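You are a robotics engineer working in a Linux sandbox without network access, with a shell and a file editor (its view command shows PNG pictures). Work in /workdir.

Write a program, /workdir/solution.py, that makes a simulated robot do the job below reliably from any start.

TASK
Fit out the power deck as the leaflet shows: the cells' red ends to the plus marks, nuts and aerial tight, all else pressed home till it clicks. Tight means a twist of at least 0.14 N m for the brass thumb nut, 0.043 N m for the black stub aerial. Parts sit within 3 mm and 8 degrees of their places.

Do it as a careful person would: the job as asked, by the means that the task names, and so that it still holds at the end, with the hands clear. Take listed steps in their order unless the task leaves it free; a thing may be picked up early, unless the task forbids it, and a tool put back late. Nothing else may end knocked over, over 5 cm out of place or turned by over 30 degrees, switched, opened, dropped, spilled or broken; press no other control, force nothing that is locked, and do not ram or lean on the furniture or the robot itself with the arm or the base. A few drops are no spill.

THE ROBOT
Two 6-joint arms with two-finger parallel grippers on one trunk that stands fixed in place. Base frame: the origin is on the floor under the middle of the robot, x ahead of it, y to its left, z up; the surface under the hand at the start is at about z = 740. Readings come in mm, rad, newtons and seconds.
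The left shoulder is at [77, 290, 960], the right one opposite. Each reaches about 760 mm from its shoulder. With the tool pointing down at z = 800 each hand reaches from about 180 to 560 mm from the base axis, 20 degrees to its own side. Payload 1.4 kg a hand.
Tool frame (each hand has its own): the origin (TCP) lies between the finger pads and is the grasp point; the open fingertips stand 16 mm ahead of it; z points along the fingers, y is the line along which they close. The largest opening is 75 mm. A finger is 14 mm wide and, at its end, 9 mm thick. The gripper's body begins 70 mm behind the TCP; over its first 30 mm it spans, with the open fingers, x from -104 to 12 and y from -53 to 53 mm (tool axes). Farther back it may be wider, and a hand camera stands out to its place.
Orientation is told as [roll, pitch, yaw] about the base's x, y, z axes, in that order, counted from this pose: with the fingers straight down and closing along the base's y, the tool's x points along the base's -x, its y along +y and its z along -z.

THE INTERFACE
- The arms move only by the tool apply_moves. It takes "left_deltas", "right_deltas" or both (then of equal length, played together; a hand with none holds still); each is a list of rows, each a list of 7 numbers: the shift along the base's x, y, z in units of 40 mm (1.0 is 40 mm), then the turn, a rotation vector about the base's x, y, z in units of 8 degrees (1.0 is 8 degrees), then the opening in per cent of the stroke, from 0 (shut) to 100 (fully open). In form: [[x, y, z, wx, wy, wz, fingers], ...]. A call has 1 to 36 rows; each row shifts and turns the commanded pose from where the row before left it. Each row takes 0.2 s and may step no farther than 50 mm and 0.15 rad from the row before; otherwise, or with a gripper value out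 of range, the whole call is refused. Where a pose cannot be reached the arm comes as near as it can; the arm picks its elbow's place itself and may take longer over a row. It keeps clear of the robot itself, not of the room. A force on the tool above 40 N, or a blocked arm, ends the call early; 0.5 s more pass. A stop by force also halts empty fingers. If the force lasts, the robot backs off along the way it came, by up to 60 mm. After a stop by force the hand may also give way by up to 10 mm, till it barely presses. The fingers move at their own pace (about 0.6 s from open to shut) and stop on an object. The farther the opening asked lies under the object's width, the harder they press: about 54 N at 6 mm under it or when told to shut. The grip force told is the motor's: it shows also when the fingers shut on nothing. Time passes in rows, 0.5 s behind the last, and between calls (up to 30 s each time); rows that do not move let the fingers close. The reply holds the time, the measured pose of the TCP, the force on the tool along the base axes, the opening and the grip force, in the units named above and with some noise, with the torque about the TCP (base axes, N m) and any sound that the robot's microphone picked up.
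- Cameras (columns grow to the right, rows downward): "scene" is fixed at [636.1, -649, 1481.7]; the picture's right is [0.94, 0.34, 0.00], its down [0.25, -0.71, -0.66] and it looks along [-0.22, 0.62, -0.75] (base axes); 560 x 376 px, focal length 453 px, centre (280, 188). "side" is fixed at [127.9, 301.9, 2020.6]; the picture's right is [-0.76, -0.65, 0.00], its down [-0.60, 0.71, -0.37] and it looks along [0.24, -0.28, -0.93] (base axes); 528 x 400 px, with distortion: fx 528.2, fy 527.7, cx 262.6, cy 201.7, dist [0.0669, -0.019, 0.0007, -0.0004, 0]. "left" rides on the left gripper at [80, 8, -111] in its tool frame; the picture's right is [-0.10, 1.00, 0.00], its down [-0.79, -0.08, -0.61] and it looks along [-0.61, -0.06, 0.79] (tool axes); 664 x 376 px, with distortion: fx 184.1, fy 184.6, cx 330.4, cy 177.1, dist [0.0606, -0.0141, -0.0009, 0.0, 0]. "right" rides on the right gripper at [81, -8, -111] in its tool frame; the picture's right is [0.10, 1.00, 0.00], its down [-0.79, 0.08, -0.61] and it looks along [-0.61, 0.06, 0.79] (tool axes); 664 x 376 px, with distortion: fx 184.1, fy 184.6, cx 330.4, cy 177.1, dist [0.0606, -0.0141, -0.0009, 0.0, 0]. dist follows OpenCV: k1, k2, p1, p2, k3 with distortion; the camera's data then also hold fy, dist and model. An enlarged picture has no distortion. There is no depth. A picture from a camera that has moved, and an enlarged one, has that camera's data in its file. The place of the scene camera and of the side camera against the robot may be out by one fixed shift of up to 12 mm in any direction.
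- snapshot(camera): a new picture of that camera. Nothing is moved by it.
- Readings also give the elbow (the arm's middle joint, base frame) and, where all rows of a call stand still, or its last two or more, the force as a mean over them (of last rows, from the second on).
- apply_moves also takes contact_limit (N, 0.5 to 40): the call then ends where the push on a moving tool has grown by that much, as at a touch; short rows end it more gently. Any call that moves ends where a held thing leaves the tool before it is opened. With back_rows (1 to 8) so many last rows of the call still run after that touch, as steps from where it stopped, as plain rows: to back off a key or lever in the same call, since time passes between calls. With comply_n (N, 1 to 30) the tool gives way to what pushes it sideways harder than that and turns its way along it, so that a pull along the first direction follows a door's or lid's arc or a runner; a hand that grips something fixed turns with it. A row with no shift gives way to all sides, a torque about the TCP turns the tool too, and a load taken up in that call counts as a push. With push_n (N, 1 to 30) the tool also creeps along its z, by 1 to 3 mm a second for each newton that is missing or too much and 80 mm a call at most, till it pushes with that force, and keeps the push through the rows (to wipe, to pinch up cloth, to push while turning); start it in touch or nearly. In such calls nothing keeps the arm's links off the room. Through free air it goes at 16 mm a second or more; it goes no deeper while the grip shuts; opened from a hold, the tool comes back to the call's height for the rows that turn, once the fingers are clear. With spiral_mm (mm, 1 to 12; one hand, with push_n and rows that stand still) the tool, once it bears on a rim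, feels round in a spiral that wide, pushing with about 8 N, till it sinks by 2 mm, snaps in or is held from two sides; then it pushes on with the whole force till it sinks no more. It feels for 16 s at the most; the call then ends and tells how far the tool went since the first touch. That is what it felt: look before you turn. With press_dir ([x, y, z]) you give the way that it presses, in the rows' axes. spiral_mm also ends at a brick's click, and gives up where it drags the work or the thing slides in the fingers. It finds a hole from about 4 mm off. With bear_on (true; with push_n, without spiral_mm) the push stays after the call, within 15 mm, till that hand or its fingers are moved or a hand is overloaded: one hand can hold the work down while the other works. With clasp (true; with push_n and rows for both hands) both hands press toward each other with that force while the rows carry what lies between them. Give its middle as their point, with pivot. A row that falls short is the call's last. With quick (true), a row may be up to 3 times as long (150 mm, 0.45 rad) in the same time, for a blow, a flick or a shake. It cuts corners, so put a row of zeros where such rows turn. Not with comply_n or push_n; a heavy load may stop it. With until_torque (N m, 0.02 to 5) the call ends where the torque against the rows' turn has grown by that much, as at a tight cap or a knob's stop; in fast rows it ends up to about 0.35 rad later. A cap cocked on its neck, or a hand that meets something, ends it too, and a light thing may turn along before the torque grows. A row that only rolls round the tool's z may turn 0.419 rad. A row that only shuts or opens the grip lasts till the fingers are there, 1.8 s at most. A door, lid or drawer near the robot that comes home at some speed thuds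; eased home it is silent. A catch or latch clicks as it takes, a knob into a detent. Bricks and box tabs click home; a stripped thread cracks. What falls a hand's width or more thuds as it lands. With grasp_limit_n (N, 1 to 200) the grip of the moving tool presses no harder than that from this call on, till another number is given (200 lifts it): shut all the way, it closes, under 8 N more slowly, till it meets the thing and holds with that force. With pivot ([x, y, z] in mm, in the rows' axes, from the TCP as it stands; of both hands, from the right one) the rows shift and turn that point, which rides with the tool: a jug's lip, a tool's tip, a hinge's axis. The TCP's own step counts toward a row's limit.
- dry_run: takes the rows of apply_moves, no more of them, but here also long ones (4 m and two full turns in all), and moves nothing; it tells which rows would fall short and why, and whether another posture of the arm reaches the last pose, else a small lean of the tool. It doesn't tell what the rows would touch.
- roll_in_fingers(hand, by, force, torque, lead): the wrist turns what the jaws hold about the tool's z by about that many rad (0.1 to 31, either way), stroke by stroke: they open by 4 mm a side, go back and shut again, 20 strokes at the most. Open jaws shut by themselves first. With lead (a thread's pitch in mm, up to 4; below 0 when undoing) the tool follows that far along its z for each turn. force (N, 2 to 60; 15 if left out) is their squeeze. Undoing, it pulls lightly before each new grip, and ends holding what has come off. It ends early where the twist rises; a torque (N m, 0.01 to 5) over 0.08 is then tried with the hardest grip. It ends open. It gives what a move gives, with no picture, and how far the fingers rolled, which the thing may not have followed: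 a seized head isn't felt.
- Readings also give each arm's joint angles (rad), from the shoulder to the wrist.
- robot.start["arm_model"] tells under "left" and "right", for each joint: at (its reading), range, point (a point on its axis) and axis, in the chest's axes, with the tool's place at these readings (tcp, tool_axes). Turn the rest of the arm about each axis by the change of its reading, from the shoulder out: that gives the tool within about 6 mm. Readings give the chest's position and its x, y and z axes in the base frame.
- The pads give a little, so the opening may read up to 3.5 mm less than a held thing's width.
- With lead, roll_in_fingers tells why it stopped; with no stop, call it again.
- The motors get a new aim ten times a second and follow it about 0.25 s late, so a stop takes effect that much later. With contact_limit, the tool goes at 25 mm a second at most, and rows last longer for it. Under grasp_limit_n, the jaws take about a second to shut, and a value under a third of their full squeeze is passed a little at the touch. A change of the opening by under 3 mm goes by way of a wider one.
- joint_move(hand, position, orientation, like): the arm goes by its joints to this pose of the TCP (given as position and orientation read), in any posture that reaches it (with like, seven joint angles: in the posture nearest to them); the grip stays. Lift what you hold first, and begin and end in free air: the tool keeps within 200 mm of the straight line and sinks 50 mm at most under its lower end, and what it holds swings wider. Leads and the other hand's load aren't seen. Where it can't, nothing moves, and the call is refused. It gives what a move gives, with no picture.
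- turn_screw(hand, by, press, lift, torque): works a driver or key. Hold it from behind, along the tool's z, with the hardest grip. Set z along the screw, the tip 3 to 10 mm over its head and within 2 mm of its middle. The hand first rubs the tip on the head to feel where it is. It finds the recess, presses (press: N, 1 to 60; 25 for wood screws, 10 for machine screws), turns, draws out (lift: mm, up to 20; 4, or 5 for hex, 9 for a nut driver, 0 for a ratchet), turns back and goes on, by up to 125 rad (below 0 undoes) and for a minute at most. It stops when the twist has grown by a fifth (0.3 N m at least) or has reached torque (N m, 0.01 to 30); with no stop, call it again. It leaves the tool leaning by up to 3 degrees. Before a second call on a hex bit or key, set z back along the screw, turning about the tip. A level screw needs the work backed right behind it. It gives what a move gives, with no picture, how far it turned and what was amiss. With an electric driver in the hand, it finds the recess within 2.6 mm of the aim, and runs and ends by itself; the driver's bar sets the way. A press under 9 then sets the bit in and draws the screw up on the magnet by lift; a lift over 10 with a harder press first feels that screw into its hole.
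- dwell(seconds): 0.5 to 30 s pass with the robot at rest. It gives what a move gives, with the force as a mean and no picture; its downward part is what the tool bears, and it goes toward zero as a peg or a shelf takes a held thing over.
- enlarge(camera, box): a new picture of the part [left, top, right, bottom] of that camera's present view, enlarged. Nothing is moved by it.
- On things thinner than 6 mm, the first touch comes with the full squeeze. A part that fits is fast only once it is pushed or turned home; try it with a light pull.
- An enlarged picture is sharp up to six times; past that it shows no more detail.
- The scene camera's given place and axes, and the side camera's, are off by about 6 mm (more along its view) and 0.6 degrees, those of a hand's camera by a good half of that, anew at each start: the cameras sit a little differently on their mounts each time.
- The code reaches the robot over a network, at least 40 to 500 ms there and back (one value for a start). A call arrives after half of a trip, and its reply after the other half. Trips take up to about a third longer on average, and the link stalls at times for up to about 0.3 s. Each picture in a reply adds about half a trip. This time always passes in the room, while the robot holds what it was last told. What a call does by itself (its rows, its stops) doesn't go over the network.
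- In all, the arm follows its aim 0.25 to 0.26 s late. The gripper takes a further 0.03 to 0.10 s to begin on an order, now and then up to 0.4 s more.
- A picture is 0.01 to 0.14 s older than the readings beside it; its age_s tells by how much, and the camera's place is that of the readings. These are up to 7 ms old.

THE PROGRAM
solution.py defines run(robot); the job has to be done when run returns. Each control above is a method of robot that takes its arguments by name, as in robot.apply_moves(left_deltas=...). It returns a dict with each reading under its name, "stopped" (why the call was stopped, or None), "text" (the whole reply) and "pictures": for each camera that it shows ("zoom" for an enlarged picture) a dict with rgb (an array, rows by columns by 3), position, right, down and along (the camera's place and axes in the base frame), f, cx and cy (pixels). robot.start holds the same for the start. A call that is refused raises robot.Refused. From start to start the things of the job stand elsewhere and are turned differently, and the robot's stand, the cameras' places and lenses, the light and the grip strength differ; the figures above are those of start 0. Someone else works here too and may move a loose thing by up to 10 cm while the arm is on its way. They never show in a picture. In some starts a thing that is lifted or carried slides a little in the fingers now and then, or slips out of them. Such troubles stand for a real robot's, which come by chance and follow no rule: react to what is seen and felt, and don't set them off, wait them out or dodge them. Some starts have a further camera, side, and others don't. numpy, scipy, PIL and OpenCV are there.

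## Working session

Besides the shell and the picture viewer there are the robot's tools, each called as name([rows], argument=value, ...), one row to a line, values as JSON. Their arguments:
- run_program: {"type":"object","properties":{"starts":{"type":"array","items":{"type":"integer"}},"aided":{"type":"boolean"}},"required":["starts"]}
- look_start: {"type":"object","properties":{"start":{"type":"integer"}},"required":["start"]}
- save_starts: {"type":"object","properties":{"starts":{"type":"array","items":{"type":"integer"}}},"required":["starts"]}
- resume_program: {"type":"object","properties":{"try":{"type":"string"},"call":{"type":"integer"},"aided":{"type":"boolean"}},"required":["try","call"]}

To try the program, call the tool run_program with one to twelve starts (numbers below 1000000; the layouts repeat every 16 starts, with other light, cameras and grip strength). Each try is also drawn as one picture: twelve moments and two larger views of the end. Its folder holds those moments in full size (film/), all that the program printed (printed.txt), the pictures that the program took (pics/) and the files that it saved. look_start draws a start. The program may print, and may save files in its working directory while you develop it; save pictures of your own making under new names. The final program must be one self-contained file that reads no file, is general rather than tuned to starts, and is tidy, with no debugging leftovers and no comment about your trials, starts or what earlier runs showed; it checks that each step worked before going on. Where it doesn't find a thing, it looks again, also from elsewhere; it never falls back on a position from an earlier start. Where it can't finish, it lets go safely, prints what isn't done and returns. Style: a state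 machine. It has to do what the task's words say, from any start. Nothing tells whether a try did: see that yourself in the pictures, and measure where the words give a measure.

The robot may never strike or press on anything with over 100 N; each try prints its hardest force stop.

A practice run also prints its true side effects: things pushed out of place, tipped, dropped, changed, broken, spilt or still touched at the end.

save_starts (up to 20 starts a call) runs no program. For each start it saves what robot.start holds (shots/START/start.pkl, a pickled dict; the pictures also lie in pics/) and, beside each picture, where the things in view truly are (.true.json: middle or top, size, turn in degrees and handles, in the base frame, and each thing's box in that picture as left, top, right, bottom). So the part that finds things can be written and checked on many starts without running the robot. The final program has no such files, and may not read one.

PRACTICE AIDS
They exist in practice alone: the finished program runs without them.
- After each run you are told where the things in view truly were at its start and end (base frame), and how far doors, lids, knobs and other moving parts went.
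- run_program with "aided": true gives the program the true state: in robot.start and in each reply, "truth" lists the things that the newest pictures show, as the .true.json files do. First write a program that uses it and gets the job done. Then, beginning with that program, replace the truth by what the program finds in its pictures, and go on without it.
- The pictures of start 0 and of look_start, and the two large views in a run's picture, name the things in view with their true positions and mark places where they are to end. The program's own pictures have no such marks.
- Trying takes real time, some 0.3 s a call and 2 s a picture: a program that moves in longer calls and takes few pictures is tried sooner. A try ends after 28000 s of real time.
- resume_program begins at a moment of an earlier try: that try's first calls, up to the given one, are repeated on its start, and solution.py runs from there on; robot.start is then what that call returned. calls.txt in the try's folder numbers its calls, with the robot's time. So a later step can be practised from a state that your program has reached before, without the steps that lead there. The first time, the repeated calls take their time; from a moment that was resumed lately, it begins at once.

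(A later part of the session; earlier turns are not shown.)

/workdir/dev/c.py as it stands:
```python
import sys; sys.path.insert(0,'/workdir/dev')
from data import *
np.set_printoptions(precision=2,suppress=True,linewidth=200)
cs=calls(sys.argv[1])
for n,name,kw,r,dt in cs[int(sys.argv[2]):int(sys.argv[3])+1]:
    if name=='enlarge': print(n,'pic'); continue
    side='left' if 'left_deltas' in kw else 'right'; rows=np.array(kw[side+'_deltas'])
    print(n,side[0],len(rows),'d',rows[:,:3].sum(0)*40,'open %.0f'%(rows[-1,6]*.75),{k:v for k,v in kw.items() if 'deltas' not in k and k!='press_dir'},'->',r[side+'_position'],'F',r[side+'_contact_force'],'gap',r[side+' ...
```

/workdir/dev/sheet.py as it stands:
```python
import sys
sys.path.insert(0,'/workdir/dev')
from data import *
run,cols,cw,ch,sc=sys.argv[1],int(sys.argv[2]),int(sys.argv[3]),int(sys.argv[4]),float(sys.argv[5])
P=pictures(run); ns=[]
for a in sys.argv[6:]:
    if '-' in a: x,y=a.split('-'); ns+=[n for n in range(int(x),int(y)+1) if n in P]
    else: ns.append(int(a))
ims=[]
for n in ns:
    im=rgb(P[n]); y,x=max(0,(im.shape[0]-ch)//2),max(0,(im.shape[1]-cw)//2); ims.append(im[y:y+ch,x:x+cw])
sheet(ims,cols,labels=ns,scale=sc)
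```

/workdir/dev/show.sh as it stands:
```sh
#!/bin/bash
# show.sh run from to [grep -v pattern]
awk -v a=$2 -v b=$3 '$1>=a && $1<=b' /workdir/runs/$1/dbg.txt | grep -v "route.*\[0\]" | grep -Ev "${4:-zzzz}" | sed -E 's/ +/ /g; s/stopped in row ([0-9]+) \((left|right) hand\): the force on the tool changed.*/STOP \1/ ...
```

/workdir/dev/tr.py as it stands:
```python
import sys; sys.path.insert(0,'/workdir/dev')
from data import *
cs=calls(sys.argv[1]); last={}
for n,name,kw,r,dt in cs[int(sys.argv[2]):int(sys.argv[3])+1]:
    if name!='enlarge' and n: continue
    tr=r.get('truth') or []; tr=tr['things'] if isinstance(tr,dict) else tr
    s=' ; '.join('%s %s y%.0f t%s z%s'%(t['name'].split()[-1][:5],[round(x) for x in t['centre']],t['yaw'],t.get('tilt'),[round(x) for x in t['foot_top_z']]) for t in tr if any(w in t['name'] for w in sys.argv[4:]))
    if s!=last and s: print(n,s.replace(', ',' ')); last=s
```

```bash
cd /workdir && dev/show.sh 021_start112 238 264 'sight|TROUBLE' | tail -14; python3 dev/c.py 021_start112 256 264; python3 dev/tr.py 021_start112 240 330 nut; echo; dev/show.sh 021_start121 110 135 'sight|TROUBLE' | tail -12; python3 dev/c.py 021_start121 128 135; python3 dev/tr.py 021_start121 110 200 nut; echo;  python3 dev/c.py 021_start124 250 272
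```

```text
246 held 0.68 0.87 [-0.15 -0.05 0.26 0.21 -0.14 0.01] 20.8 False
246 gauge [-13.1 -0.58 -0.21] 0 [ 1.5 -0.1 3.4]
250 held 0.54 0.84 [-0.65 0.1 0.97 0.04 -0.3 0. ] 20.8 True
250 align [-1.17 0.55 -1.23 0.04 -0.35 -0.49] [0. 0.]
254 held 0.58 0.89 [-0.16 0.02 0.43 0.08 0.22 -0.01] 20.8 True
254 align [ 0.5 0.36 0.07 -0.25 0.01 -0.2 ] [0. 0.]
261 at [0.56 0.19 4.44] [-0.14 -0.3 -0.24] F [1.7 0.7 4.8] lag [-0.3 0.23 -2.79]
262 span 29 14
263 said stopped in row 26 (right hand): the held thing left the tool; the commanded pose is now th 
256 r 1 d [ 0.39  0.07 -2.48] open 0 {} -> [374.5, -157.9, 796.7] F [-1.5, -1.5, 1.3] gap 21.2 14.9  
257 r 1 d [ 0.22  0.15 -2.48] open 0 {} -> [374.4, -157.8, 794.8] F [-2.5, -1.5, -1.0] gap 21.2 14.3  
258 r 1 d [ 0.24  0.14 -2.48] open 0 {} -> [375.5, -158.0, 793.1] F [-1.0, -0.3, 0.0] gap 21.2 14.1  
259 r 1 d [-0.21  0.2  -2.49] open 0 {} -> [375.6, -157.4, 791.4] F [-1.6, -0.3, 3.1] gap 21.2 13.9  
260 r 1 d [-0.31  0.11 -2.5 ] open 0 {} -> [375.2, -157.1, 791.1] F [1.7, -0.1, 7.3] gap 21.2 14.2  
261 r 1 d [-0.01  0.01  1.28] open 0 {} -> [375.4, -157.6, 791.4] F [1.7, 0.7, 4.8] gap 21.2 14.4  
262 r 1 d [ 0.17 -0.16 -0.  ] open 0 {} -> [375.3, -157.4, 791.3] F [1.6, 1.0, 4.8] gap 21.2 13.5  
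263 r 36 d [2.68 1.69 3.29] open 0 {} -> [369.6, -173.5, 790.0] F [0.2, 0.9, -1.2] gap 0.4 0.1 stopped in row 26 (right hand): the held thing left the tool; the comm 
264 r 1 d [-0.03  0.01  0.  ] open 0 {} -> [369.9, -173.0, 789.8] F [0.7, 0.6, 0.0] gap 0.4 0.1  
246 nut [380 -54 768] y56 t0 z[759 777] ; nut [379 -145 768] y-119 t1 z[759 777]
250 nut [380 -54 768] y56 t0 z[759 777] ; nut [378 -158 779] y-119 t1 z[770 788]
254 nut [380 -54 768] y56 t0 z[759 777] ; nut [380 -158 780] y-118 t1 z[771 789]
328 nut [380 -54 768] y57 t0 z[759 777] ; nut [380 -158 773] y-141 t0 z[764 782]

110 held 0.79 0.97 [-0.9 -0.01 -1.08 0.06 1.52 0. ] 20.3 False
121 held 0.7 0.85 [-0.03 -0.29 0. 0.41 0.09 -0.01] 20.3 False
121 gauge [-12.73 0.89 0.25] 0 [1.1 1.2 3.8]
125 held 0.71 0.91 [ 0.21 -0.02 -0.34 0.28 -0.12 -0.07] 20.3 True
125 align [ 0.56 0.26 0.01 -0.34 -0.29 0.03] [0. 0.]
132 at [0.33 0.59 5.13] [ 0.42 -0.4 -0.03] F [-1.6 0.1 4.4] lag [ 0.24 -0.8 -1.52]
133 span 29 14
134 said stopped in row 17 (right hand): the held thing left the tool; the commanded pose is now th 
128 r 1 d [ 0.16 -0.12 -2.51] open 0 {} -> [377.7, -207.8, 793.0] F [-0.7, -0.3, 0.5] gap 20.9 16.1  
129 r 1 d [-0.08 -0.05 -2.52] open 0 {} -> [377.6, -207.6, 790.5] F [-0.3, 0.1, -0.8] gap 20.9 15.8  
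130 r 1 d [-0.22 -0.04 -2.52] open 0 {} -> [377.3, -207.4, 789.5] F [2.8, 1.2, 7.4] gap 20.9 15.5  
131 r 1 d [ 0.06 -0.07  1.31] open 0 {} -> [377.4, -207.8, 789.7] F [0.1, -0.4, 2.5] gap 20.9 15.9  
132 r 1 d [ 0.04 -0.06 -0.92] open 0 {} -> [377.5, -207.8, 789.6] F [-1.6, 0.1, 4.4] gap 20.9 16.2  
133 r 1 d [-0.1   0.52 -0.01] open 0 {} -> [377.5, -207.8, 789.6] F [-0.4, -0.5, 4.5] gap 20.9 16.6  
134 r 36 d [0.65 1.98 0.8 ] open 0 {} -> [390.0, -218.7, 791.7] F [1.1, -0.1, 0.0] gap 0.1 26.7 stopped in row 17 (right hand): the held thing left the tool; the comm 
135 r 1 d [ 0.05 -0.03  0.01] open 0 {} -> [389.5, -218.0, 791.8] F [1.4, -1.6, 0.1] gap 0.1 26.1  
110 nut [382 -195 789] y128 t0 z[780 798] ; nut [289 -116 749] y176 t0 z[740 758]
121 nut [381 -195 768] y128 t1 z[759 777] ; nut [289 -116 749] y176 t0 z[740 758]
125 nut [381 -208 780] y128 t2 z[770 789] ; nut [289 -116 749] y176 t0 z[740 758]
198 nut [379 -208 773] y130 t0 z[764 782] ; nut [289 -116 749] y176 t0 z[740 758]

250 l 1 d [0. 0. 0.] open 29 {'grasp_limit_n': 200} -> [340.6, 265.5, 785.8] F [0.4, 0.0, 0.2] gap 29.4 0.1  
251 l 29 d [2.46 0.6  3.59] open 29 {} -> [342.6, 265.2, 788.9] F [-0.7, 0.2, 0.5] gap 29.4 0.0  
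252 l 1 d [0. 0. 0.] open 0 {'grasp_limit_n': 30} -> [342.9, 265.4, 789.1] F [0.0, 0.1, 0.6] gap 20.8 26.4  
253 l 29 d [-2.4  -0.27 -3.58] open 0 {} -> [340.4, 265.3, 786.6] F [1.6, -0.9, -1.6] gap 20.7 25.8  
254 l 1 d [0. 0. 0.] open 29 {'grasp_limit_n': 200} -> [340.4, 265.3, 786.5] F [0.4, 0.1, -0.3] gap 29.5 0.1  
255 l 29 d [2.66 0.28 3.6 ] open 29 {} -> [343.0, 265.7, 789.0] F [1.6, 0.9, -0.9] gap 29.5 0.0  
256 l 1 d [0. 0. 0.] open 0 {'grasp_limit_n': 30} -> [342.9, 265.8, 789.7] F [-0.9, 0.4, -0.2] gap 20.9 26.9  
257 l 29 d [-2.46 -0.33 -3.59] open 0 {} -> [349.8, 276.0, 790.6] F [-0.5, 1.0, 0.0] gap 0.1 42.7 stopped in row 29 (left hand): the held thing left the tool; the comma 
258 l 1 d [0. 0. 0.] open 29 {'grasp_limit_n': 200} -> [348.9, 275.5, 789.9] F [1.4, -0.4, -0.4] gap 29.0 0.0  
259 l 30 d [ -6.73 -10.2   -2.73] open 29 {} -> [341.4, 264.0, 786.2] F [2.4, 0.4, -0.8] gap 29.0 0.0  
260 l 1 d [0. 0. 0.] open 0 {'grasp_limit_n': 30} -> [342.5, 265.2, 786.3] F [-0.7, 0.1, 0.4] gap 20.5 26.9  
261 l 29 d [-2.72 -1.37 -3.74] open 0 {} -> [346.0, 278.5, 787.1] F [1.0, 0.8, -0.4] gap 0.0 42.1 stopped in row 29 (left hand): the held thing left the tool; the comma 
262 l 1 d [0. 0. 0.] open 29 {'grasp_limit_n': 200} -> [345.1, 277.2, 786.8] F [0.5, 0.3, -0.2] gap 28.7 0.1  
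263 l 29 d [ -3.11 -13.43   0.86] open 29 {} -> [341.6, 262.7, 786.6] F [1.2, 0.8, -0.8] gap 28.7 0.1  
264 l 1 d [0. 0. 0.] open 0 {'grasp_limit_n': 30} -> [342.8, 263.0, 786.6] F [1.4, 1.7, 0.7] gap 20.7 26.6  
265 l 29 d [-1.96 -1.46 -3.62] open 0 {} -> [324.2, 264.3, 784.3] F [-1.0, 0.1, 0.3] gap 0.0 42.3 stopped in row 16 (left hand): the held thing left the tool; the comma 
266 l 1 d [0. 0. 0.] open 29 {'grasp_limit_n': 200} -> [325.4, 263.1, 784.8] F [-1.0, -0.2, 0.6] gap 28.9 0.1  
267 l 36 d [19.04 -0.1   3.13] open 29 {} -> [346.0, 262.9, 786.4] F [1.0, 0.4, -0.5] gap 28.9 0.0  
268 l 5 d [0.37 0.55 0.73] open 29 {} -> [346.3, 263.7, 787.6] F [0.6, 0.0, 0.7] gap 28.9 0.1  
269 l 1 d [0. 0. 0.] open 0 {'grasp_limit_n': 30} -> [343.8, 263.3, 787.7] F [-0.8, 0.2, 0.3] gap 20.7 27.0  
270 l 29 d [-3.3  -0.79 -3.86] open 0 {} -> [324.7, 259.8, 786.0] F [1.6, 0.1, -1.5] gap 0.0 42.0 stopped in row 14 (left hand): the held thing left the tool; the comma 
271 l 1 d [0. 0. 0.] open 29 {'grasp_limit_n': 200} -> [326.3, 260.1, 785.7] F [0.2, -0.5, -0.6] gap 28.7 0.1  
272 l 36 d [17.95  4.1   0.71] open 29 {} -> [345.1, 263.8, 785.8] F [2.2, 0.6, -1.1] gap 28.7 0.0  
```

```bash
cd /workdir && dev/show.sh 021_start116 1008 1062 'sight|route' | cut -c1-150; python3 dev/c.py 021_start116 1016 1029 | cut -c1-150; python3 dev/tr.py 021_start116 925 1114 receiver aerial | tail -12; python3 dev/sheet.py 021_start116 4 400 376 1 929 1029 1057 1111
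```

```text
1013 held 0.78 0.85 [-0.25 0.06 0.38 -0.09 -0.47 0.01] 12.1 False
1013 gauge [-16.82 0.5 -0.77] 0 [-0.4 -0.9 4.2]
1017 held 0.75 0.82 [-0.33 0.08 0.89 -0.02 0.27 -0.03] 12.1 True
1017 align [-0.85 0.18 -1.33 -0.37 0.47 -0.08] [0. 0.]
1022 said pop
1022 at [0.19 0.05 2.8 ] [-0.42 -0.34 0.3 ] F [0.4 0.8 5.8] lag [-0.02 0.22 -1.31]
1023 span 29 14
1025 first [-0.34 -1.37 1. ] [1.2 0.8 3.7] [-0.04 0.01 0.03]
1029 result aerial 0.79 [ 0.44 -0.16 1.49] [-0.04 -0.2 -0.62] False
1036 stroke 0 30 twist 0.040 T [ 0.04 -0.05 0.04] F [1.1 0.6 4.2] [-0.1 0.86 -0.84] 12.8
1040 stroke 1 30 twist 0.050 T [-0.04 -0.03 0.03] F [0.3 0.2 6.3] [ 0.1 -0.72 -0.64] 12.5
1044 stroke 2 30 twist 0.063 T [ 0.01 -0.08 0.04] F [1.7 0.2 2.8] [ 0.01 -0.5 -0.58] 12.5
1048 stroke 3 30 twist 0.211 T [-0.04 -0.01 0.19] F [2.3 1.1 1.3] [ 0.16 -1.27 -0.23] 12.6
1052 tighten twist 0.223 0.15 T [-0.01 -0.02 0.18] F [-2.1 -1.4 3.6]
1053 tighten twist 0.267 0.21 T [0.01 0.01 0.25] F [-0.2 -1.7 2.1]
1057 result aerial 0.8 [-0.01 0.17 4.36] [0.56 1.1 0.65] True
1016 r 1 d [ 1.16 -0.42  0.8 ] open 0 {} -> [301.0, -54.1, 800.8] F [-0.7, -0.6, -0.7] gap 12.1 57.2  
1017 pic
1018 r 1 d [0. 0. 0.] open 0 {'grasp_limit_n': 8} -> [302.3, -53.9, 801.4] F [-0.3, 0.1, -0.9] gap 13.0 10.3  
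1019 r 1 d [-0.33 -0.28 -2.54] open 0 {} -> [301.2, -54.6, 799.6] F [0.6, 0.1, 0.0] gap 13.0 10.6  
1020 r 1 d [ 0.11  0.2  -2.53] open 0 {} -> [301.6, -54.3, 798.0] F [-0.6, 0.4, 0.4] gap 13.0 10.4  
1021 r 1 d [-0.05  0.03 -2.54] open 0 {} -> [301.5, -54.0, 795.6] F [-0.9, -0.1, 0.0] gap 13.0 10.5  
1022 r 1 d [-0.11 -0.   -2.53] open 0 {} -> [301.7, -54.2, 794.0] F [0.4, 0.8, 5.8] gap 13.0 10.8  pop
1023 r 1 d [ 0.03 -0.18 -0.04] open 0 {} -> [301.7, -54.2, 794.1] F [1.9, 1.9, 6.0] gap 13.0 10.9  
1024 r 36 d [-2.11  0.23 -0.67] open 0 {} -> [300.7, -53.3, 792.1] F [2.1, 0.4, 3.6] gap 13.1 5.3  
1025 r 8 d [-1.29  1.39 -2.01] open 0 {} -> [298.2, -53.9, 789.4] F [1.2, 0.8, 3.7] gap 13.1 5.8  
1026 r 1 d [-0.08 -1.39 -0.22] open 0 {} -> [298.3, -54.3, 789.2] F [1.8, 0.4, 4.2] gap 13.1 5.6  
1027 r 1 d [0. 0. 0.] open 21 {'grasp_limit_n': 200} -> [298.4, -54.6, 789.1] F [0.2, 0.7, 0.4] gap 20.2 0.0  
1028 r 10 d [ 0.79 -0.44 62.26] open 21 {} -> [299.1, -54.8, 850.5] F [-1.3, -0.6, -0.8] gap 20.2 0.1  
1029 pic
963 recei [297 -40 760] y-91 t0 z[749 770] ; aeria [592 -187 771] y163 t4 z[740 803]
966 recei [297 -40 760] y-91 t0 z[749 770] ; aeria [590 -186 771] y163 t0 z[740 802]
978 recei [297 -40 760] y-91 t0 z[749 770] ; aeria [276 168 791] y-100 t0 z[760 822]
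990 recei [297 -40 760] y-91 t0 z[749 770] ; aeria [276 172 771] y-99 t0 z[740 802]
1004 recei [297 -40 760] y-91 t0 z[749 770] ; aeria [297 -31 816] y-17 t0 z[785 847]
1013 recei [297 -40 760] y-91 t0 z[749 770] ; aeria [297 -33 795] y-17 t0 z[764 826]
1017 recei [297 -40 760] y-91 t0 z[749 770] ; aeria [297 -48 804] y-17 t0 z[773 835]
1029 recei [297 -40 759] y-92 t0 z[749 770] ; aeria [297 -49 797] y126 t0 z[766 828]
1057 recei [297 -39 761] y-91 t0 z[750 771] ; aeria [297 -48 796] y-17 t0 z[765 827]
1074 recei [297 -40 761] y-92 t0 z[750 771] ; aeria [297 -49 796] y-18 t0 z[765 827]
1093 recei [297 -39 761] y-92 t0 z[750 771] ; aeria [297 -48 796] y-18 t0 z[765 827]
1111 recei [297 -40 761] y-92 t0 z[750 771] ; aeria [297 -49 796] y-18 t0 z[765 827]
```

View /workdir/pics/m.png

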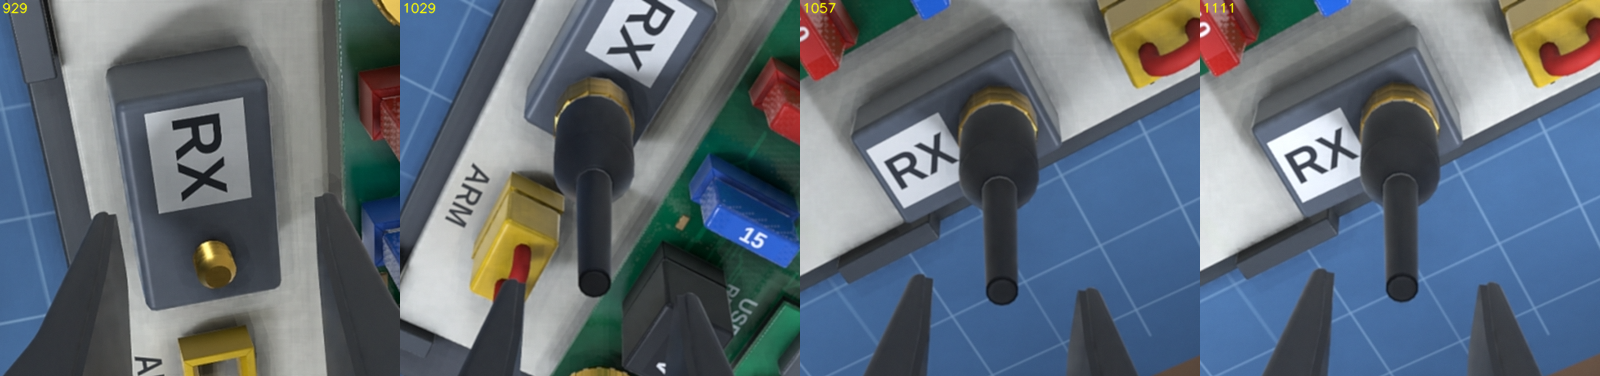

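```bash
cd /workdir; ls; wc -l src/*
```

```text
__pycache__
dev
mont.py
old
pics
runs
shots
solution.py
src
start0
t1.py
   129 src/a_geom.py
    74 src/b_kin.py
   148 src/c_shapes.py
   343 src/d_vision.py
   244 src/e_kit.py
   328 src/f_arm.py
   164 src/g_find.py
   144 src/h_bench.py
    82 src/i_move.py
   273 src/j_plan.py
   700 src/k_job.py
  2629 total
```

```bash
cd /workdir; cat src/k_job.py | head -420
```

```text
# ---------------------------------------------------------------------------
# The job, as a state machine: each state is a method that returns the next
# ---------------------------------------------------------------------------

TIME_LIMIT = 6000
MOST_TRIES, MOST_TROUBLES = 14, 60
PIVOT_GRIP, STROKE_GRIP = 2.5, 30


class Progress:
    """How far the work on one part has come, and what has been tried."""

    def __init__(self, seats, clicks):
        self.kind, self.seats, self.clicks_before = seats[0].kind, seats, clicks
        self.mishaps, self.misses, self.probe = [], [], np.zeros(2)
        self.tries = self.stagings = self.searches = self.pushes = 0
        self.slant = self.rise = 0.0
        self.placed = self.tight = False


def next_probe(misses, sight):
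    """The likeliest place for a part's guides, given where they were not. Pictures are least sure along their sight."""
    grid = np.moveaxis(np.mgrid[-12:13, -12:13] / 4, 0, -1)
    along, across = grid @ unit(sight[:2]), grid @ unit([-sight[1], sight[0]])
    belief = np.exp(-np.hypot(along, across / 0.65))
    for miss in misses:
        belief *= 1 - 0.9 * np.exp(-((grid - miss) ** 2).sum(2) ** 2)
    return grid[np.unravel_index(ndimage.gaussian_filter(belief, 2.0).argmax(), belief.shape)]


class Job:

    def __init__(self, robot):
        self.ear = Ear()
        self.hands = [Hand(robot, side, self.ear) for side in ('left', 'right')]
        self.postures = [(kind, kind.usual) for kind in (*KINDS, STAND)]
        self.bench = self.part = self.thing = self.move = self.focus = self.sought = self.failure = None
        self.troubles, self.suspects = 0, []

    # ----- what several states need -----

    @property
    def able_hands(self):
        return [hand for hand in self.hands if hand.deck_sightings > 2]

    @property
    def empty_seats(self):
        return [seat for seat in SEATS if not self.bench or seat not in self.bench.fitted]

    @property
    def clicked(self):
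        """Whether the present part has clicked, with no pop since."""
        return self.ear.last_click > self.part.clicks_before

    def planner(self, thing, least_room=0.3):
        return Planner(self.bench, self.able_hands, thing, self.part.seats, self.part.mishaps, least_room)

    def travel(self, hand, target):
        """Bring a hand to a pose by a safe way, once the other is out of the way."""
        for other in self.hands:
            if other is not hand and norm(other.tool[:3, 3] - other.home[:3, 3]) > 40:
                other.swing(*route(other, self.bench.obstacles(), other.home))
        try:
            hand.swing(*route(hand, self.bench.obstacles(), target))
        except Trouble:
            hand.model.barred += [] if hand.held else [target]
            raise

    def look_at(self, point, slant=0.0):
        """Observe the bench round a point with the hand that sees it best, if there is a place to look from."""
        obstacles = self.bench.obstacles()
        options = [(*viewpoint(hand, obstacles, point, slant), hand) for hand in self.able_hands]
        _, tool, hand = min(options, key=lambda option: option[0] + 60 * (norm(option[2].tool - option[2].home) < 40))
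        if tool is not None:
            hand.opening = 12
            self.travel(hand, tool)
            self.bench.observe(hand, point, [(kind, posture) for kind, posture in self.postures if self.bench.loose_count(kind)])

    def widen_search(self, kind):
        """From now on look for parts of this kind however they may lie."""
        self.postures += [(kind, posture) for posture in kind.postures if (kind, posture) not in self.postures]

    def spot_deck(self, hand):
        """Search what a hand's camera shows for the deck; its pose, or None."""
        picture, rough = hand.look(apply(hand.tool, [-45, 0, 220]), 950), []
        cues = Cues(picture, 3, 10, picture.covered(hand.blockers()))
        for pixel in np.mgrid[30:picture.size[0]:60, 30:picture.size[1]:60].reshape(2, -1).T:
            place = ground(picture, hand.camera, pixel)
            if place[0] > 200 and min(norm((place - other.kinematics.foot)[:2]) for other in self.hands) < 540:
                rough.append(DECK.usual.match(cues, hand.camera, pixel))
        for score, where in sorted(rough, key=lambda match: -match[0])[:2]:
            if score:
                picture = hand.look(where[:3, 3], 500)
                guesses = [inv(hand.camera) @ where @ pose(turn=rot_z(flip)) for flip in (0, math.pi)]
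                fits = [locate(picture, DECK.shape, guess, np.linalg.inv(spread(guess, 15, [3, 3, 5])), hand.blockers())
                        for guess in guesses]
                worse, fit = sorted(fits, key=lambda fit: fit.score)
                log('deck', hand.side, worse.score, fit.score, fit.count)  # dev
                if fit.score > max(0.62, worse.score + 0.08) and fit.count > 300:
                    deck = level(hand.camera @ fit.pose, DECK_Z)
                    hand.model.learn(hand.q, hand.sense, deck, fit.pose, fit.doubt(0.25, 0.08))
                    return deck
        return None

    def measure_held(self, doubt, toward=(0, 0, 0), guesses=()):
        """Measure the held part between the fingers, near one of some guesses, and the hand against the deck."""
        hand, load = self.move.hand, self.move.hand.held
        view = self.bench.view(hand, apply(hand.tool, load.middle) + toward, 75 + 1.2 * load.kind.radius, deck_hides=False)
        tool, fuse = hand.tool, load.kind in FUSES

        def match_at(where, doubt):
            lever = motion_at((tool @ where)[:3, 3] - apply(tool, [0, 0, 10]))
            turn = 2 if fuse else (3 if load.kind.fold else 1.2) * doubt
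            covariance = np.linalg.inv(spread(tool, [doubt, 0.4, doubt], [1, turn, 1]))
            return Match(view, Thing(load.kind, tool @ where, lever @ covariance @ lever.T), search=True)

        # A fuse's top face fits at any slant, so its slants are tried one by one and weighed by how many edges they explain.
        slants = [load.pose @ turned_about(load.kind.middle, rot_y(slant * DEG)) for slant in range(-30, 31, 6) if fuse]
        for doubt, guesses in ((doubt, guesses), (6, slants)):
            match = max((match_at(guess, doubt) for guess in guesses or [load.pose]), key=lambda match: match.fit.support)
            log('held', match.agreement, match.fit.score, difference(load.pose, inv(tool) @ match.thing.pose) / [1, 1, 1, DEG, DEG, DEG], hand.gap, load.gauged)  # dev
            if match.agreement > 0.4:
                load.update(inv(tool) @ match.thing.pose, hand.model.mount)
                break

    def has_slid(self):
        slid = untwist(self.move.hand.held.pose @ self.move.grasp.held)
        return norm(slid[:3]) > 4 or norm(slid[3:]) > 6 * DEG

    def offset(self):
        """How far the held part is from its goal."""
        return difference(self.move.goal, self.move.hand.tool @ self.move.hand.held.pose)

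    def tool_for(self, shift):
        """The tool's pose that holds the part at its goal, shifted by so much."""
        return shifted(self.move.goal, shift) @ inv(self.move.hand.held.pose)

    def gauge_at(self, height):
        """Take in that the held part touches something at this height above its goal."""
        hand = self.move.hand
        log('  gauge', self.offset()[:3] @ self.bench.deck[:3, :3], height, hand.force)  # dev
        hand.held.pose = inv(hand.tool) @ at_height(hand.tool @ hand.held.pose, hand.camera, self.move.goal[2, 3] + height)
        hand.held.gauged = True

    def let_go(self, thing, extra=0.0):
        """Take the load off, open the fingers till they are free, and lift them clear of a thing."""
        hand = self.move.hand
        hand.line(hand.tool)
        width, hand.held = hand.held.width if hand.held else hand.gap, None
        hand.grip(width + 2 * RELEASE_PLAY + extra)
        for _ in range(3):
            if hand.squeeze > 1.5 and hand.gap > hand.opening - 1:
                log('  wedged', hand.gap, hand.opening, hand.squeeze)  # dev
                hand.grip(hand.gap + 4)
        top = apply(thing.pose, thing.kind.shape.corners)[:, 2].max()
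        hand.shift([0, 0, max(15, top + 10 - apply(hand.tool, [0, 0, 16])[2])], pace=8)

    # ----- states that get to know the bench -----

    def find_deck(self):
        for azimuth in (None, 0.6, 0.0, -0.6, 1.0):
            for hand in sorted(self.hands, key=lambda hand: abs(hand.tool[1, 3])):
                if azimuth is not None:
                    facing = pose(hand.kinematics.foot, rot_z(-azimuth * np.sign(hand.kinematics.foot[1])))
                    hand.swing(facing @ pose([290, 0, 990], TOOL_DOWN))
                deck = self.spot_deck(hand)
                if deck is not None:
                    self.bench = Bench(deck)
                    return self.calibrate
                if azimuth is not None:
                    hand.swing(hand.home)
        return self.give_up('the deck was not found')

    def calibrate(self):
        """Let each arm learn its errors from pictures of its own fingers and of the deck."""
        bench = self.bench
        for hand in (hand for hand in self.hands if hand.deck_sightings < 8):
            for opening in (46, 26):
                hand.grip(opening)
                hand.sight(hand.look(apply(hand.tool, [0, 0, 10]), 80), fingertips(hand.gap), np.eye(4), on_tool=True)
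            poses = calibration_poses(hand, bench)
            for _ in range(14):
                poses = [tool for tool in poses if hand.model.margin(tool) > 0.1]
                if not poses or hand.deck_sightings >= 8:
                    break
                gains = [information_gain(hand, bench.deck, tool) - 0.002 * norm((tool - hand.tool)[:3, 3]) for tool in poses]
                self.travel(hand, poses.pop(int(np.argmax(gains))))
                picture = hand.look(bench.deck[:3, 3], 340)
                if hand.sight(picture, bench.assembly, bench.deck, hand.blockers()):
                    hand.balance = hand.balance * white_balance(picture, DECK.shape, inv(hand.camera) @ bench.deck) ** 0.6
            log('errors', hand.side, len(poses), hand.balance, hand.model.errors / np.where(hand.model.SPREAD > 1, 1, DEG))  # dev
        if not self.able_hands:
            return self.give_up('the cameras could not be set by the deck')
        self.focus, self.sought = bench.deck[:3, 3], {kind: bench.loose_count(kind) for kind in KINDS}
        return self.survey

    def survey(self):
        """Look over the bench, outward from the focus, till what is sought is found."""
        bench = self.bench
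        missing = [kind for kind in self.sought if sum(t.quality > SURE for t in bench.loose(kind)) < self.sought[kind]]
        if not missing or self.failure:
            return self.choose
        for thing in (t for kind in missing for t in bench.loose(kind) if t.quality <= SURE and not t.examined):
            thing.examined = True
            self.look_at(thing.middle)
            return self.survey
        distance = np.linalg.norm(bench.places - bench.deck[:3, 3], axis=2)
        reach = np.min([np.linalg.norm((bench.places - hand.kinematics.foot)[..., :2], axis=2) for hand in self.hands], 0)
        wanted = ndimage.binary_opening(~bench.seen & (distance < 500) & (reach < 680) & (bench.places[..., 0] > 180), np.ones((3, 3)))
        if not wanted.any():
            return self.choose
        worth = wanted * np.exp(-np.linalg.norm(bench.places - self.focus, axis=2) / 120)
        worth = ndimage.gaussian_filter(worth, (16, 8), mode='constant')
        best = np.unravel_index(worth.argmax(), worth.shape)
        self.look_at(bench.places[best], self.part.slant if self.part else 0.0)
        if (bench.seen & wanted).sum() < 100:
            bench.seen[max(best[0] - 25, 0):best[0] + 26, max(best[1] - 15, 0):best[1] + 16] = True
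        return self.survey

    def search(self):
        """Start a new survey for a part that is not where it was thought to be, each time from another side."""
        part = self.part
        part.searches += 1
        if part.searches > 5:
            return self.give_up(f'the {part.kind.name} was not found')
        self.widen_search(part.kind)
        self.sought, part.slant = {part.kind: 1}, (0.0, 0.6, -0.6)[(part.searches - 1) % 3]
        self.bench.seen[:] = False
        return self.survey

    # ----- states that fetch a part -----

    def choose(self):
        """Take the leaflet's next part, and have a fresh look at where it lies."""
        self.move, seats = None, self.empty_seats
        if not seats or self.failure:
            return self.finish
        if max(hand.time for hand in self.hands) > TIME_LIMIT:
            return self.give_up('the time is up')
        part = self.part = self.part or Progress([seat for seat in seats if seat.kind is seats[0].kind], self.ear.clicks)
        things = self.bench.loose(part.kind)
        if not things:
            return self.search
        self.focus = things[0].middle
        self.look_at(self.focus, part.slant)
        things = [thing for thing in self.bench.loose(part.kind) if thing.quality > (SURE if part.searches < 2 else 0.4)]
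        if not things:
            return self.search
        self.thing = min(things, key=lambda thing: norm(thing.middle - self.focus))
        self.thing.pose = self.thing.settled().pose
        return self.plan

    def plan(self):
        part = self.part
        part.tries += 1
        if part.tries > MOST_TRIES:
            return self.give_up(f'the {part.kind.name} would not go in')
        for least_room in (0.3, -1.5, -6):
            planner = self.planner(self.thing, least_room)
            self.move = planner.first_move(planner.picks(), 2.0 * part.stagings)
            if self.move:
                m = self.move; log('plan', part.kind.name, m.hand.side, 'tilt', m.grasp.tilt / DEG, 'cost', m.cost, 'seat', m.seat and m.seat.pose[:3, 3], 'width', m.grasp.width, untwist(inv(m.grasp.tool))[:3], least_room)  # dev
                return self.approach
        log('no plan', part.kind.name, untwist(self.thing.pose))  # dev
        part.tries += 2
        part.slant = 0.6 if part.slant <= 0 else -0.6
        return self.choose

    def approach(self):
        """Bring the open fingers near the part and measure it from there."""
        bench, move, hand, thing = self.bench, self.move, self.move.hand, self.thing
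        hand.opening = move.grasp.opening
        self.travel(hand, move.start @ move.grasp.tool @ pose([0, 0, -34]))
        view = bench.view(hand, thing.middle, 70 + 2 * thing.kind.radius)
        others = [other.blocker(view.camera) for other in bench.things if other is not thing and other.near(thing, 20)]
        expected = Thing(thing.kind, move.start)
        match = Match(view, expected, others, search=True)
        log('close', match.agreement, match.fit.score, difference(move.start, match.thing.pose) / [1, 1, 1, DEG, DEG, DEG], 'lowest', thing.kind.lowest(match.thing.pose) - TABLE_Z)  # dev
        other_way = Match(view, expected.flipped(), others, search=True) if match.agreement < 0.7 else match
        if other_way.agreement > max(0.5, match.agreement + 0.1):
            thing.pose = other_way.thing.settled().pose
            return self.plan
        if match.agreement < 0.35:
            self.part.mishaps.append((hand, move.start @ move.grasp.tool))
            bench.doubted.append(thing)
            return self.choose
        thing.pose = move.start = match.thing.settled().pose
        for seat, symmetry in itertools.product(self.part.seats, thing.kind.symmetries):
            offset = difference(bench.goal(seat) @ symmetry, thing.pose)
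            if norm(offset[:2]) < 2 and offset[2] < thing.kind.entry and norm(offset[3:]) < 9 * DEG and self.part.pushes < 3:
                move.goal, move.seat, self.part.placed = bench.goal(seat) @ symmetry, seat, True
                bench.things.remove(thing)
                return self.inspect
        return self.pick

    def pick(self):
        move, hand, grasp = self.move, self.move.hand, self.move.grasp
        target = move.start @ grasp.tool
        foot = self.part.kind.lowest(move.start)
        spare = apply(target, gripper(grasp.opening).corners)[:, 2].min() - foot
        by_touch = spare < 3 and foot < TABLE_Z + 5
        hand.settle(target @ pose([0, 0, -14]), within=0.8)
        met = hand.advance(shifted(target, [0, 0, 2 * by_touch]), target[:3, 2], 4)
        if by_touch and not met:
            met = hand.advance(shifted(target, [0, 0, -spare - 3]))
        if met:
            hand.line(shifted(hand.tool, [0, 0, 0.5]))
        miss = apply(inv(target), hand.tool[:3, 3])
        if miss[2] > -4:
            hand.grip(0)
        log('pick', 'miss', miss, 'touch', by_touch, met, 'gap', hand.gap, hand.force)  # dev
        if not grasp.width - 4.5 < hand.gap < grasp.width + 2:
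            self.part.mishaps.append((hand, target))
            hand.grip(grasp.opening)
            hand.line(target @ pose([0, 0, -34]))
            return self.choose
        hand.held = Load(self.part.kind, shifted(inv(grasp.held), -miss * [1, 0, not met]), grasp.width)
        self.bench.things.remove(self.thing)
        self.part.pushes = 0
        hand.shift([0, 0, 25])
        return self.carry

    def carry(self):
        move, hand, part = self.move, self.move.hand, self.part
        if move.stroke:
            return self.pivot
        if move.seat is None:
            self.travel(hand, self.tool_for([0, 0, 18]))
            return self.put_down
        part.misses, part.probe, part.clicks_before = [], np.zeros(2), self.ear.clicks
        self.travel(hand, self.tool_for(self.bench.beside(move.seat) + [0, 0, part.kind.entry + 14]))
        return self.gauge if part.kind.thread else self.align

    def replan(self):
        """Decide anew what to do with the part in the hand, as it now lies between the fingers."""
        hand, load, part = self.move.hand, self.move.hand.held, self.part
        planner = self.planner(Thing(load.kind, hand.tool @ load.pose), -1.8)
        picks = [Move(0.0, hand, Grasp(inv(load.pose), inv(load.pose), load.width, load.width, load.tilt, 0.0))]
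        part.tries += 0.5
        move = planner.first_move(picks, 3 + 2.0 * part.stagings) if part.tries < MOST_TRIES and not self.failure else None
        move = move or planner.riddance(picks)
        if move is None:
            return self.set_down
        log('replan', 'tilt', move.grasp.tilt / DEG, 'cost', move.cost, move.seat and move.seat.pose[:3, 3], bool(move.stroke))  # dev
        self.move = move
        return self.carry

    def pivot(self):
        """Stand a fuse up between the fingers: hold it lightly and push its blades against a wall."""
        hand, load, stroke = self.move.hand, self.move.hand.held, self.move.stroke
        out, along = stroke.wall[:3, :2].T
        self.travel(hand, shifted(stroke.tools[0], 5 * out + [0, 0, 12]))
        self.measure_held(2)
        if self.has_slid():
            return self.replan
        before = inv(load.pose)
        stroke = Stroke(stroke.wall, stroke.lean, before)
        log('pivot', 'wall', apply(inv(self.bench.deck), stroke.wall[:3, 3]), 'lean', stroke.lean / DEG, 'slant', slant_of(before) / DEG, 'by', stroke.angle / DEG, 'hinge', hinge(before), apply(load.pose, hinge(before)))  # dev
        hand.settle(shifted(stroke.tools[0], 2 * out), within=0.8)
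        hand.grip(0, squeeze=PIVOT_GRIP)
        arc = np.array([tool[:3, 3] for tool in stroke.tools])
        for _ in range(24):
            here = hand.tool[:3, 3]
            short = (here - arc[-1]) @ out
            rise = np.interp(1.2 - here @ out, -arc @ out, arc[:, 2]) - here[2]
            log('   stroke', 'short', short, 'rise', rise, 'F', hand.force @ stroke.wall[:3, :3], 'lag', hand.lag[:3] @ stroke.wall[:3, :3], hand.gap, hand.squeeze)  # dev
            if short < -0.5 or hand.lag[:3] @ out < -20:
                break
            hand.shift(-out * min(2, short + 1.5) + 0.4 * along * ((arc[0] - here) @ along) + [0, 0, 0.8 * rise])
        done = np.interp(-here @ out, -arc @ out, np.linspace(0, stroke.angle, len(arc)))
        hand.line(shifted(hand.tool, 5 * out + [0, 0, 2]))
        hand.grip(0)
        self.measure_held(1.5, guesses=[inv(pivoted(before, done + more * DEG)) for more in range(-14, 9, 4)])
        log('   now slant', slant_of(inv(load.pose)) / DEG, 'tip', load.pose[:3, 3], 'tilt', math.acos((hand.tool @ load.pose)[2, 2]) / DEG)  # dev
        return self.replan

    def put_down(self):
        """Put the part on the table, to take it up again in a better grip."""
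        hand = self.move.hand
        self.measure_held(2)
        hand.line(self.tool_for([0, 0, 6]))
        return self.set_down

    def set_down(self):
        """Lower the part till it touches something, and let it go."""
        hand = self.move.hand
        thing = Thing(hand.held.kind, hand.tool @ hand.held.pose)
        hand.advance(shifted(hand.tool, [0, 0, TABLE_Z - 5 - thing.kind.lowest(thing.pose)]))
        thing.pose = hand.tool @ hand.held.pose
        log('down', thing.kind.lowest(thing.pose) - TABLE_Z)  # dev
        self.let_go(thing, 2)
        self.bench.things.append(thing)
        self.widen_search(thing.kind)
        self.part.stagings += 1
        return self.choose

    # ----- states that fit a part -----

    def gauge(self):
        """Touch down beside the stud, to learn how far the part stands out of the fingers."""
        hand, part = self.move.hand, self.part
        beside = self.bench.beside(self.move.seat)
        self.measure_held(2, 8 * DOWN)
        if self.has_slid():
            return self.replan
        hand.settle(self.tool_for(beside + [0, 0, part.kind.entry + 3]), within=1.0)
        hand.advance(self.tool_for(beside + 7 * DOWN), step=2.5)
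        hand.bear(4.5)
        self.measure_held(1, 5 * DOWN)
        if hand.force[2] > 2.5 and abs(self.offset()[2]) < 5.5:
            self.gauge_at(0)
        hand.line(self.tool_for(beside + [0, 0, part.kind.entry + 5]))
        if hand.held.gauged:
            hand.settle(self.tool_for([0, 0, part.kind.entry + 5]), within=1.0)
        return self.align

    def align(self):
        """Bring the part squarely over its seat, by what the camera shows of both."""
```

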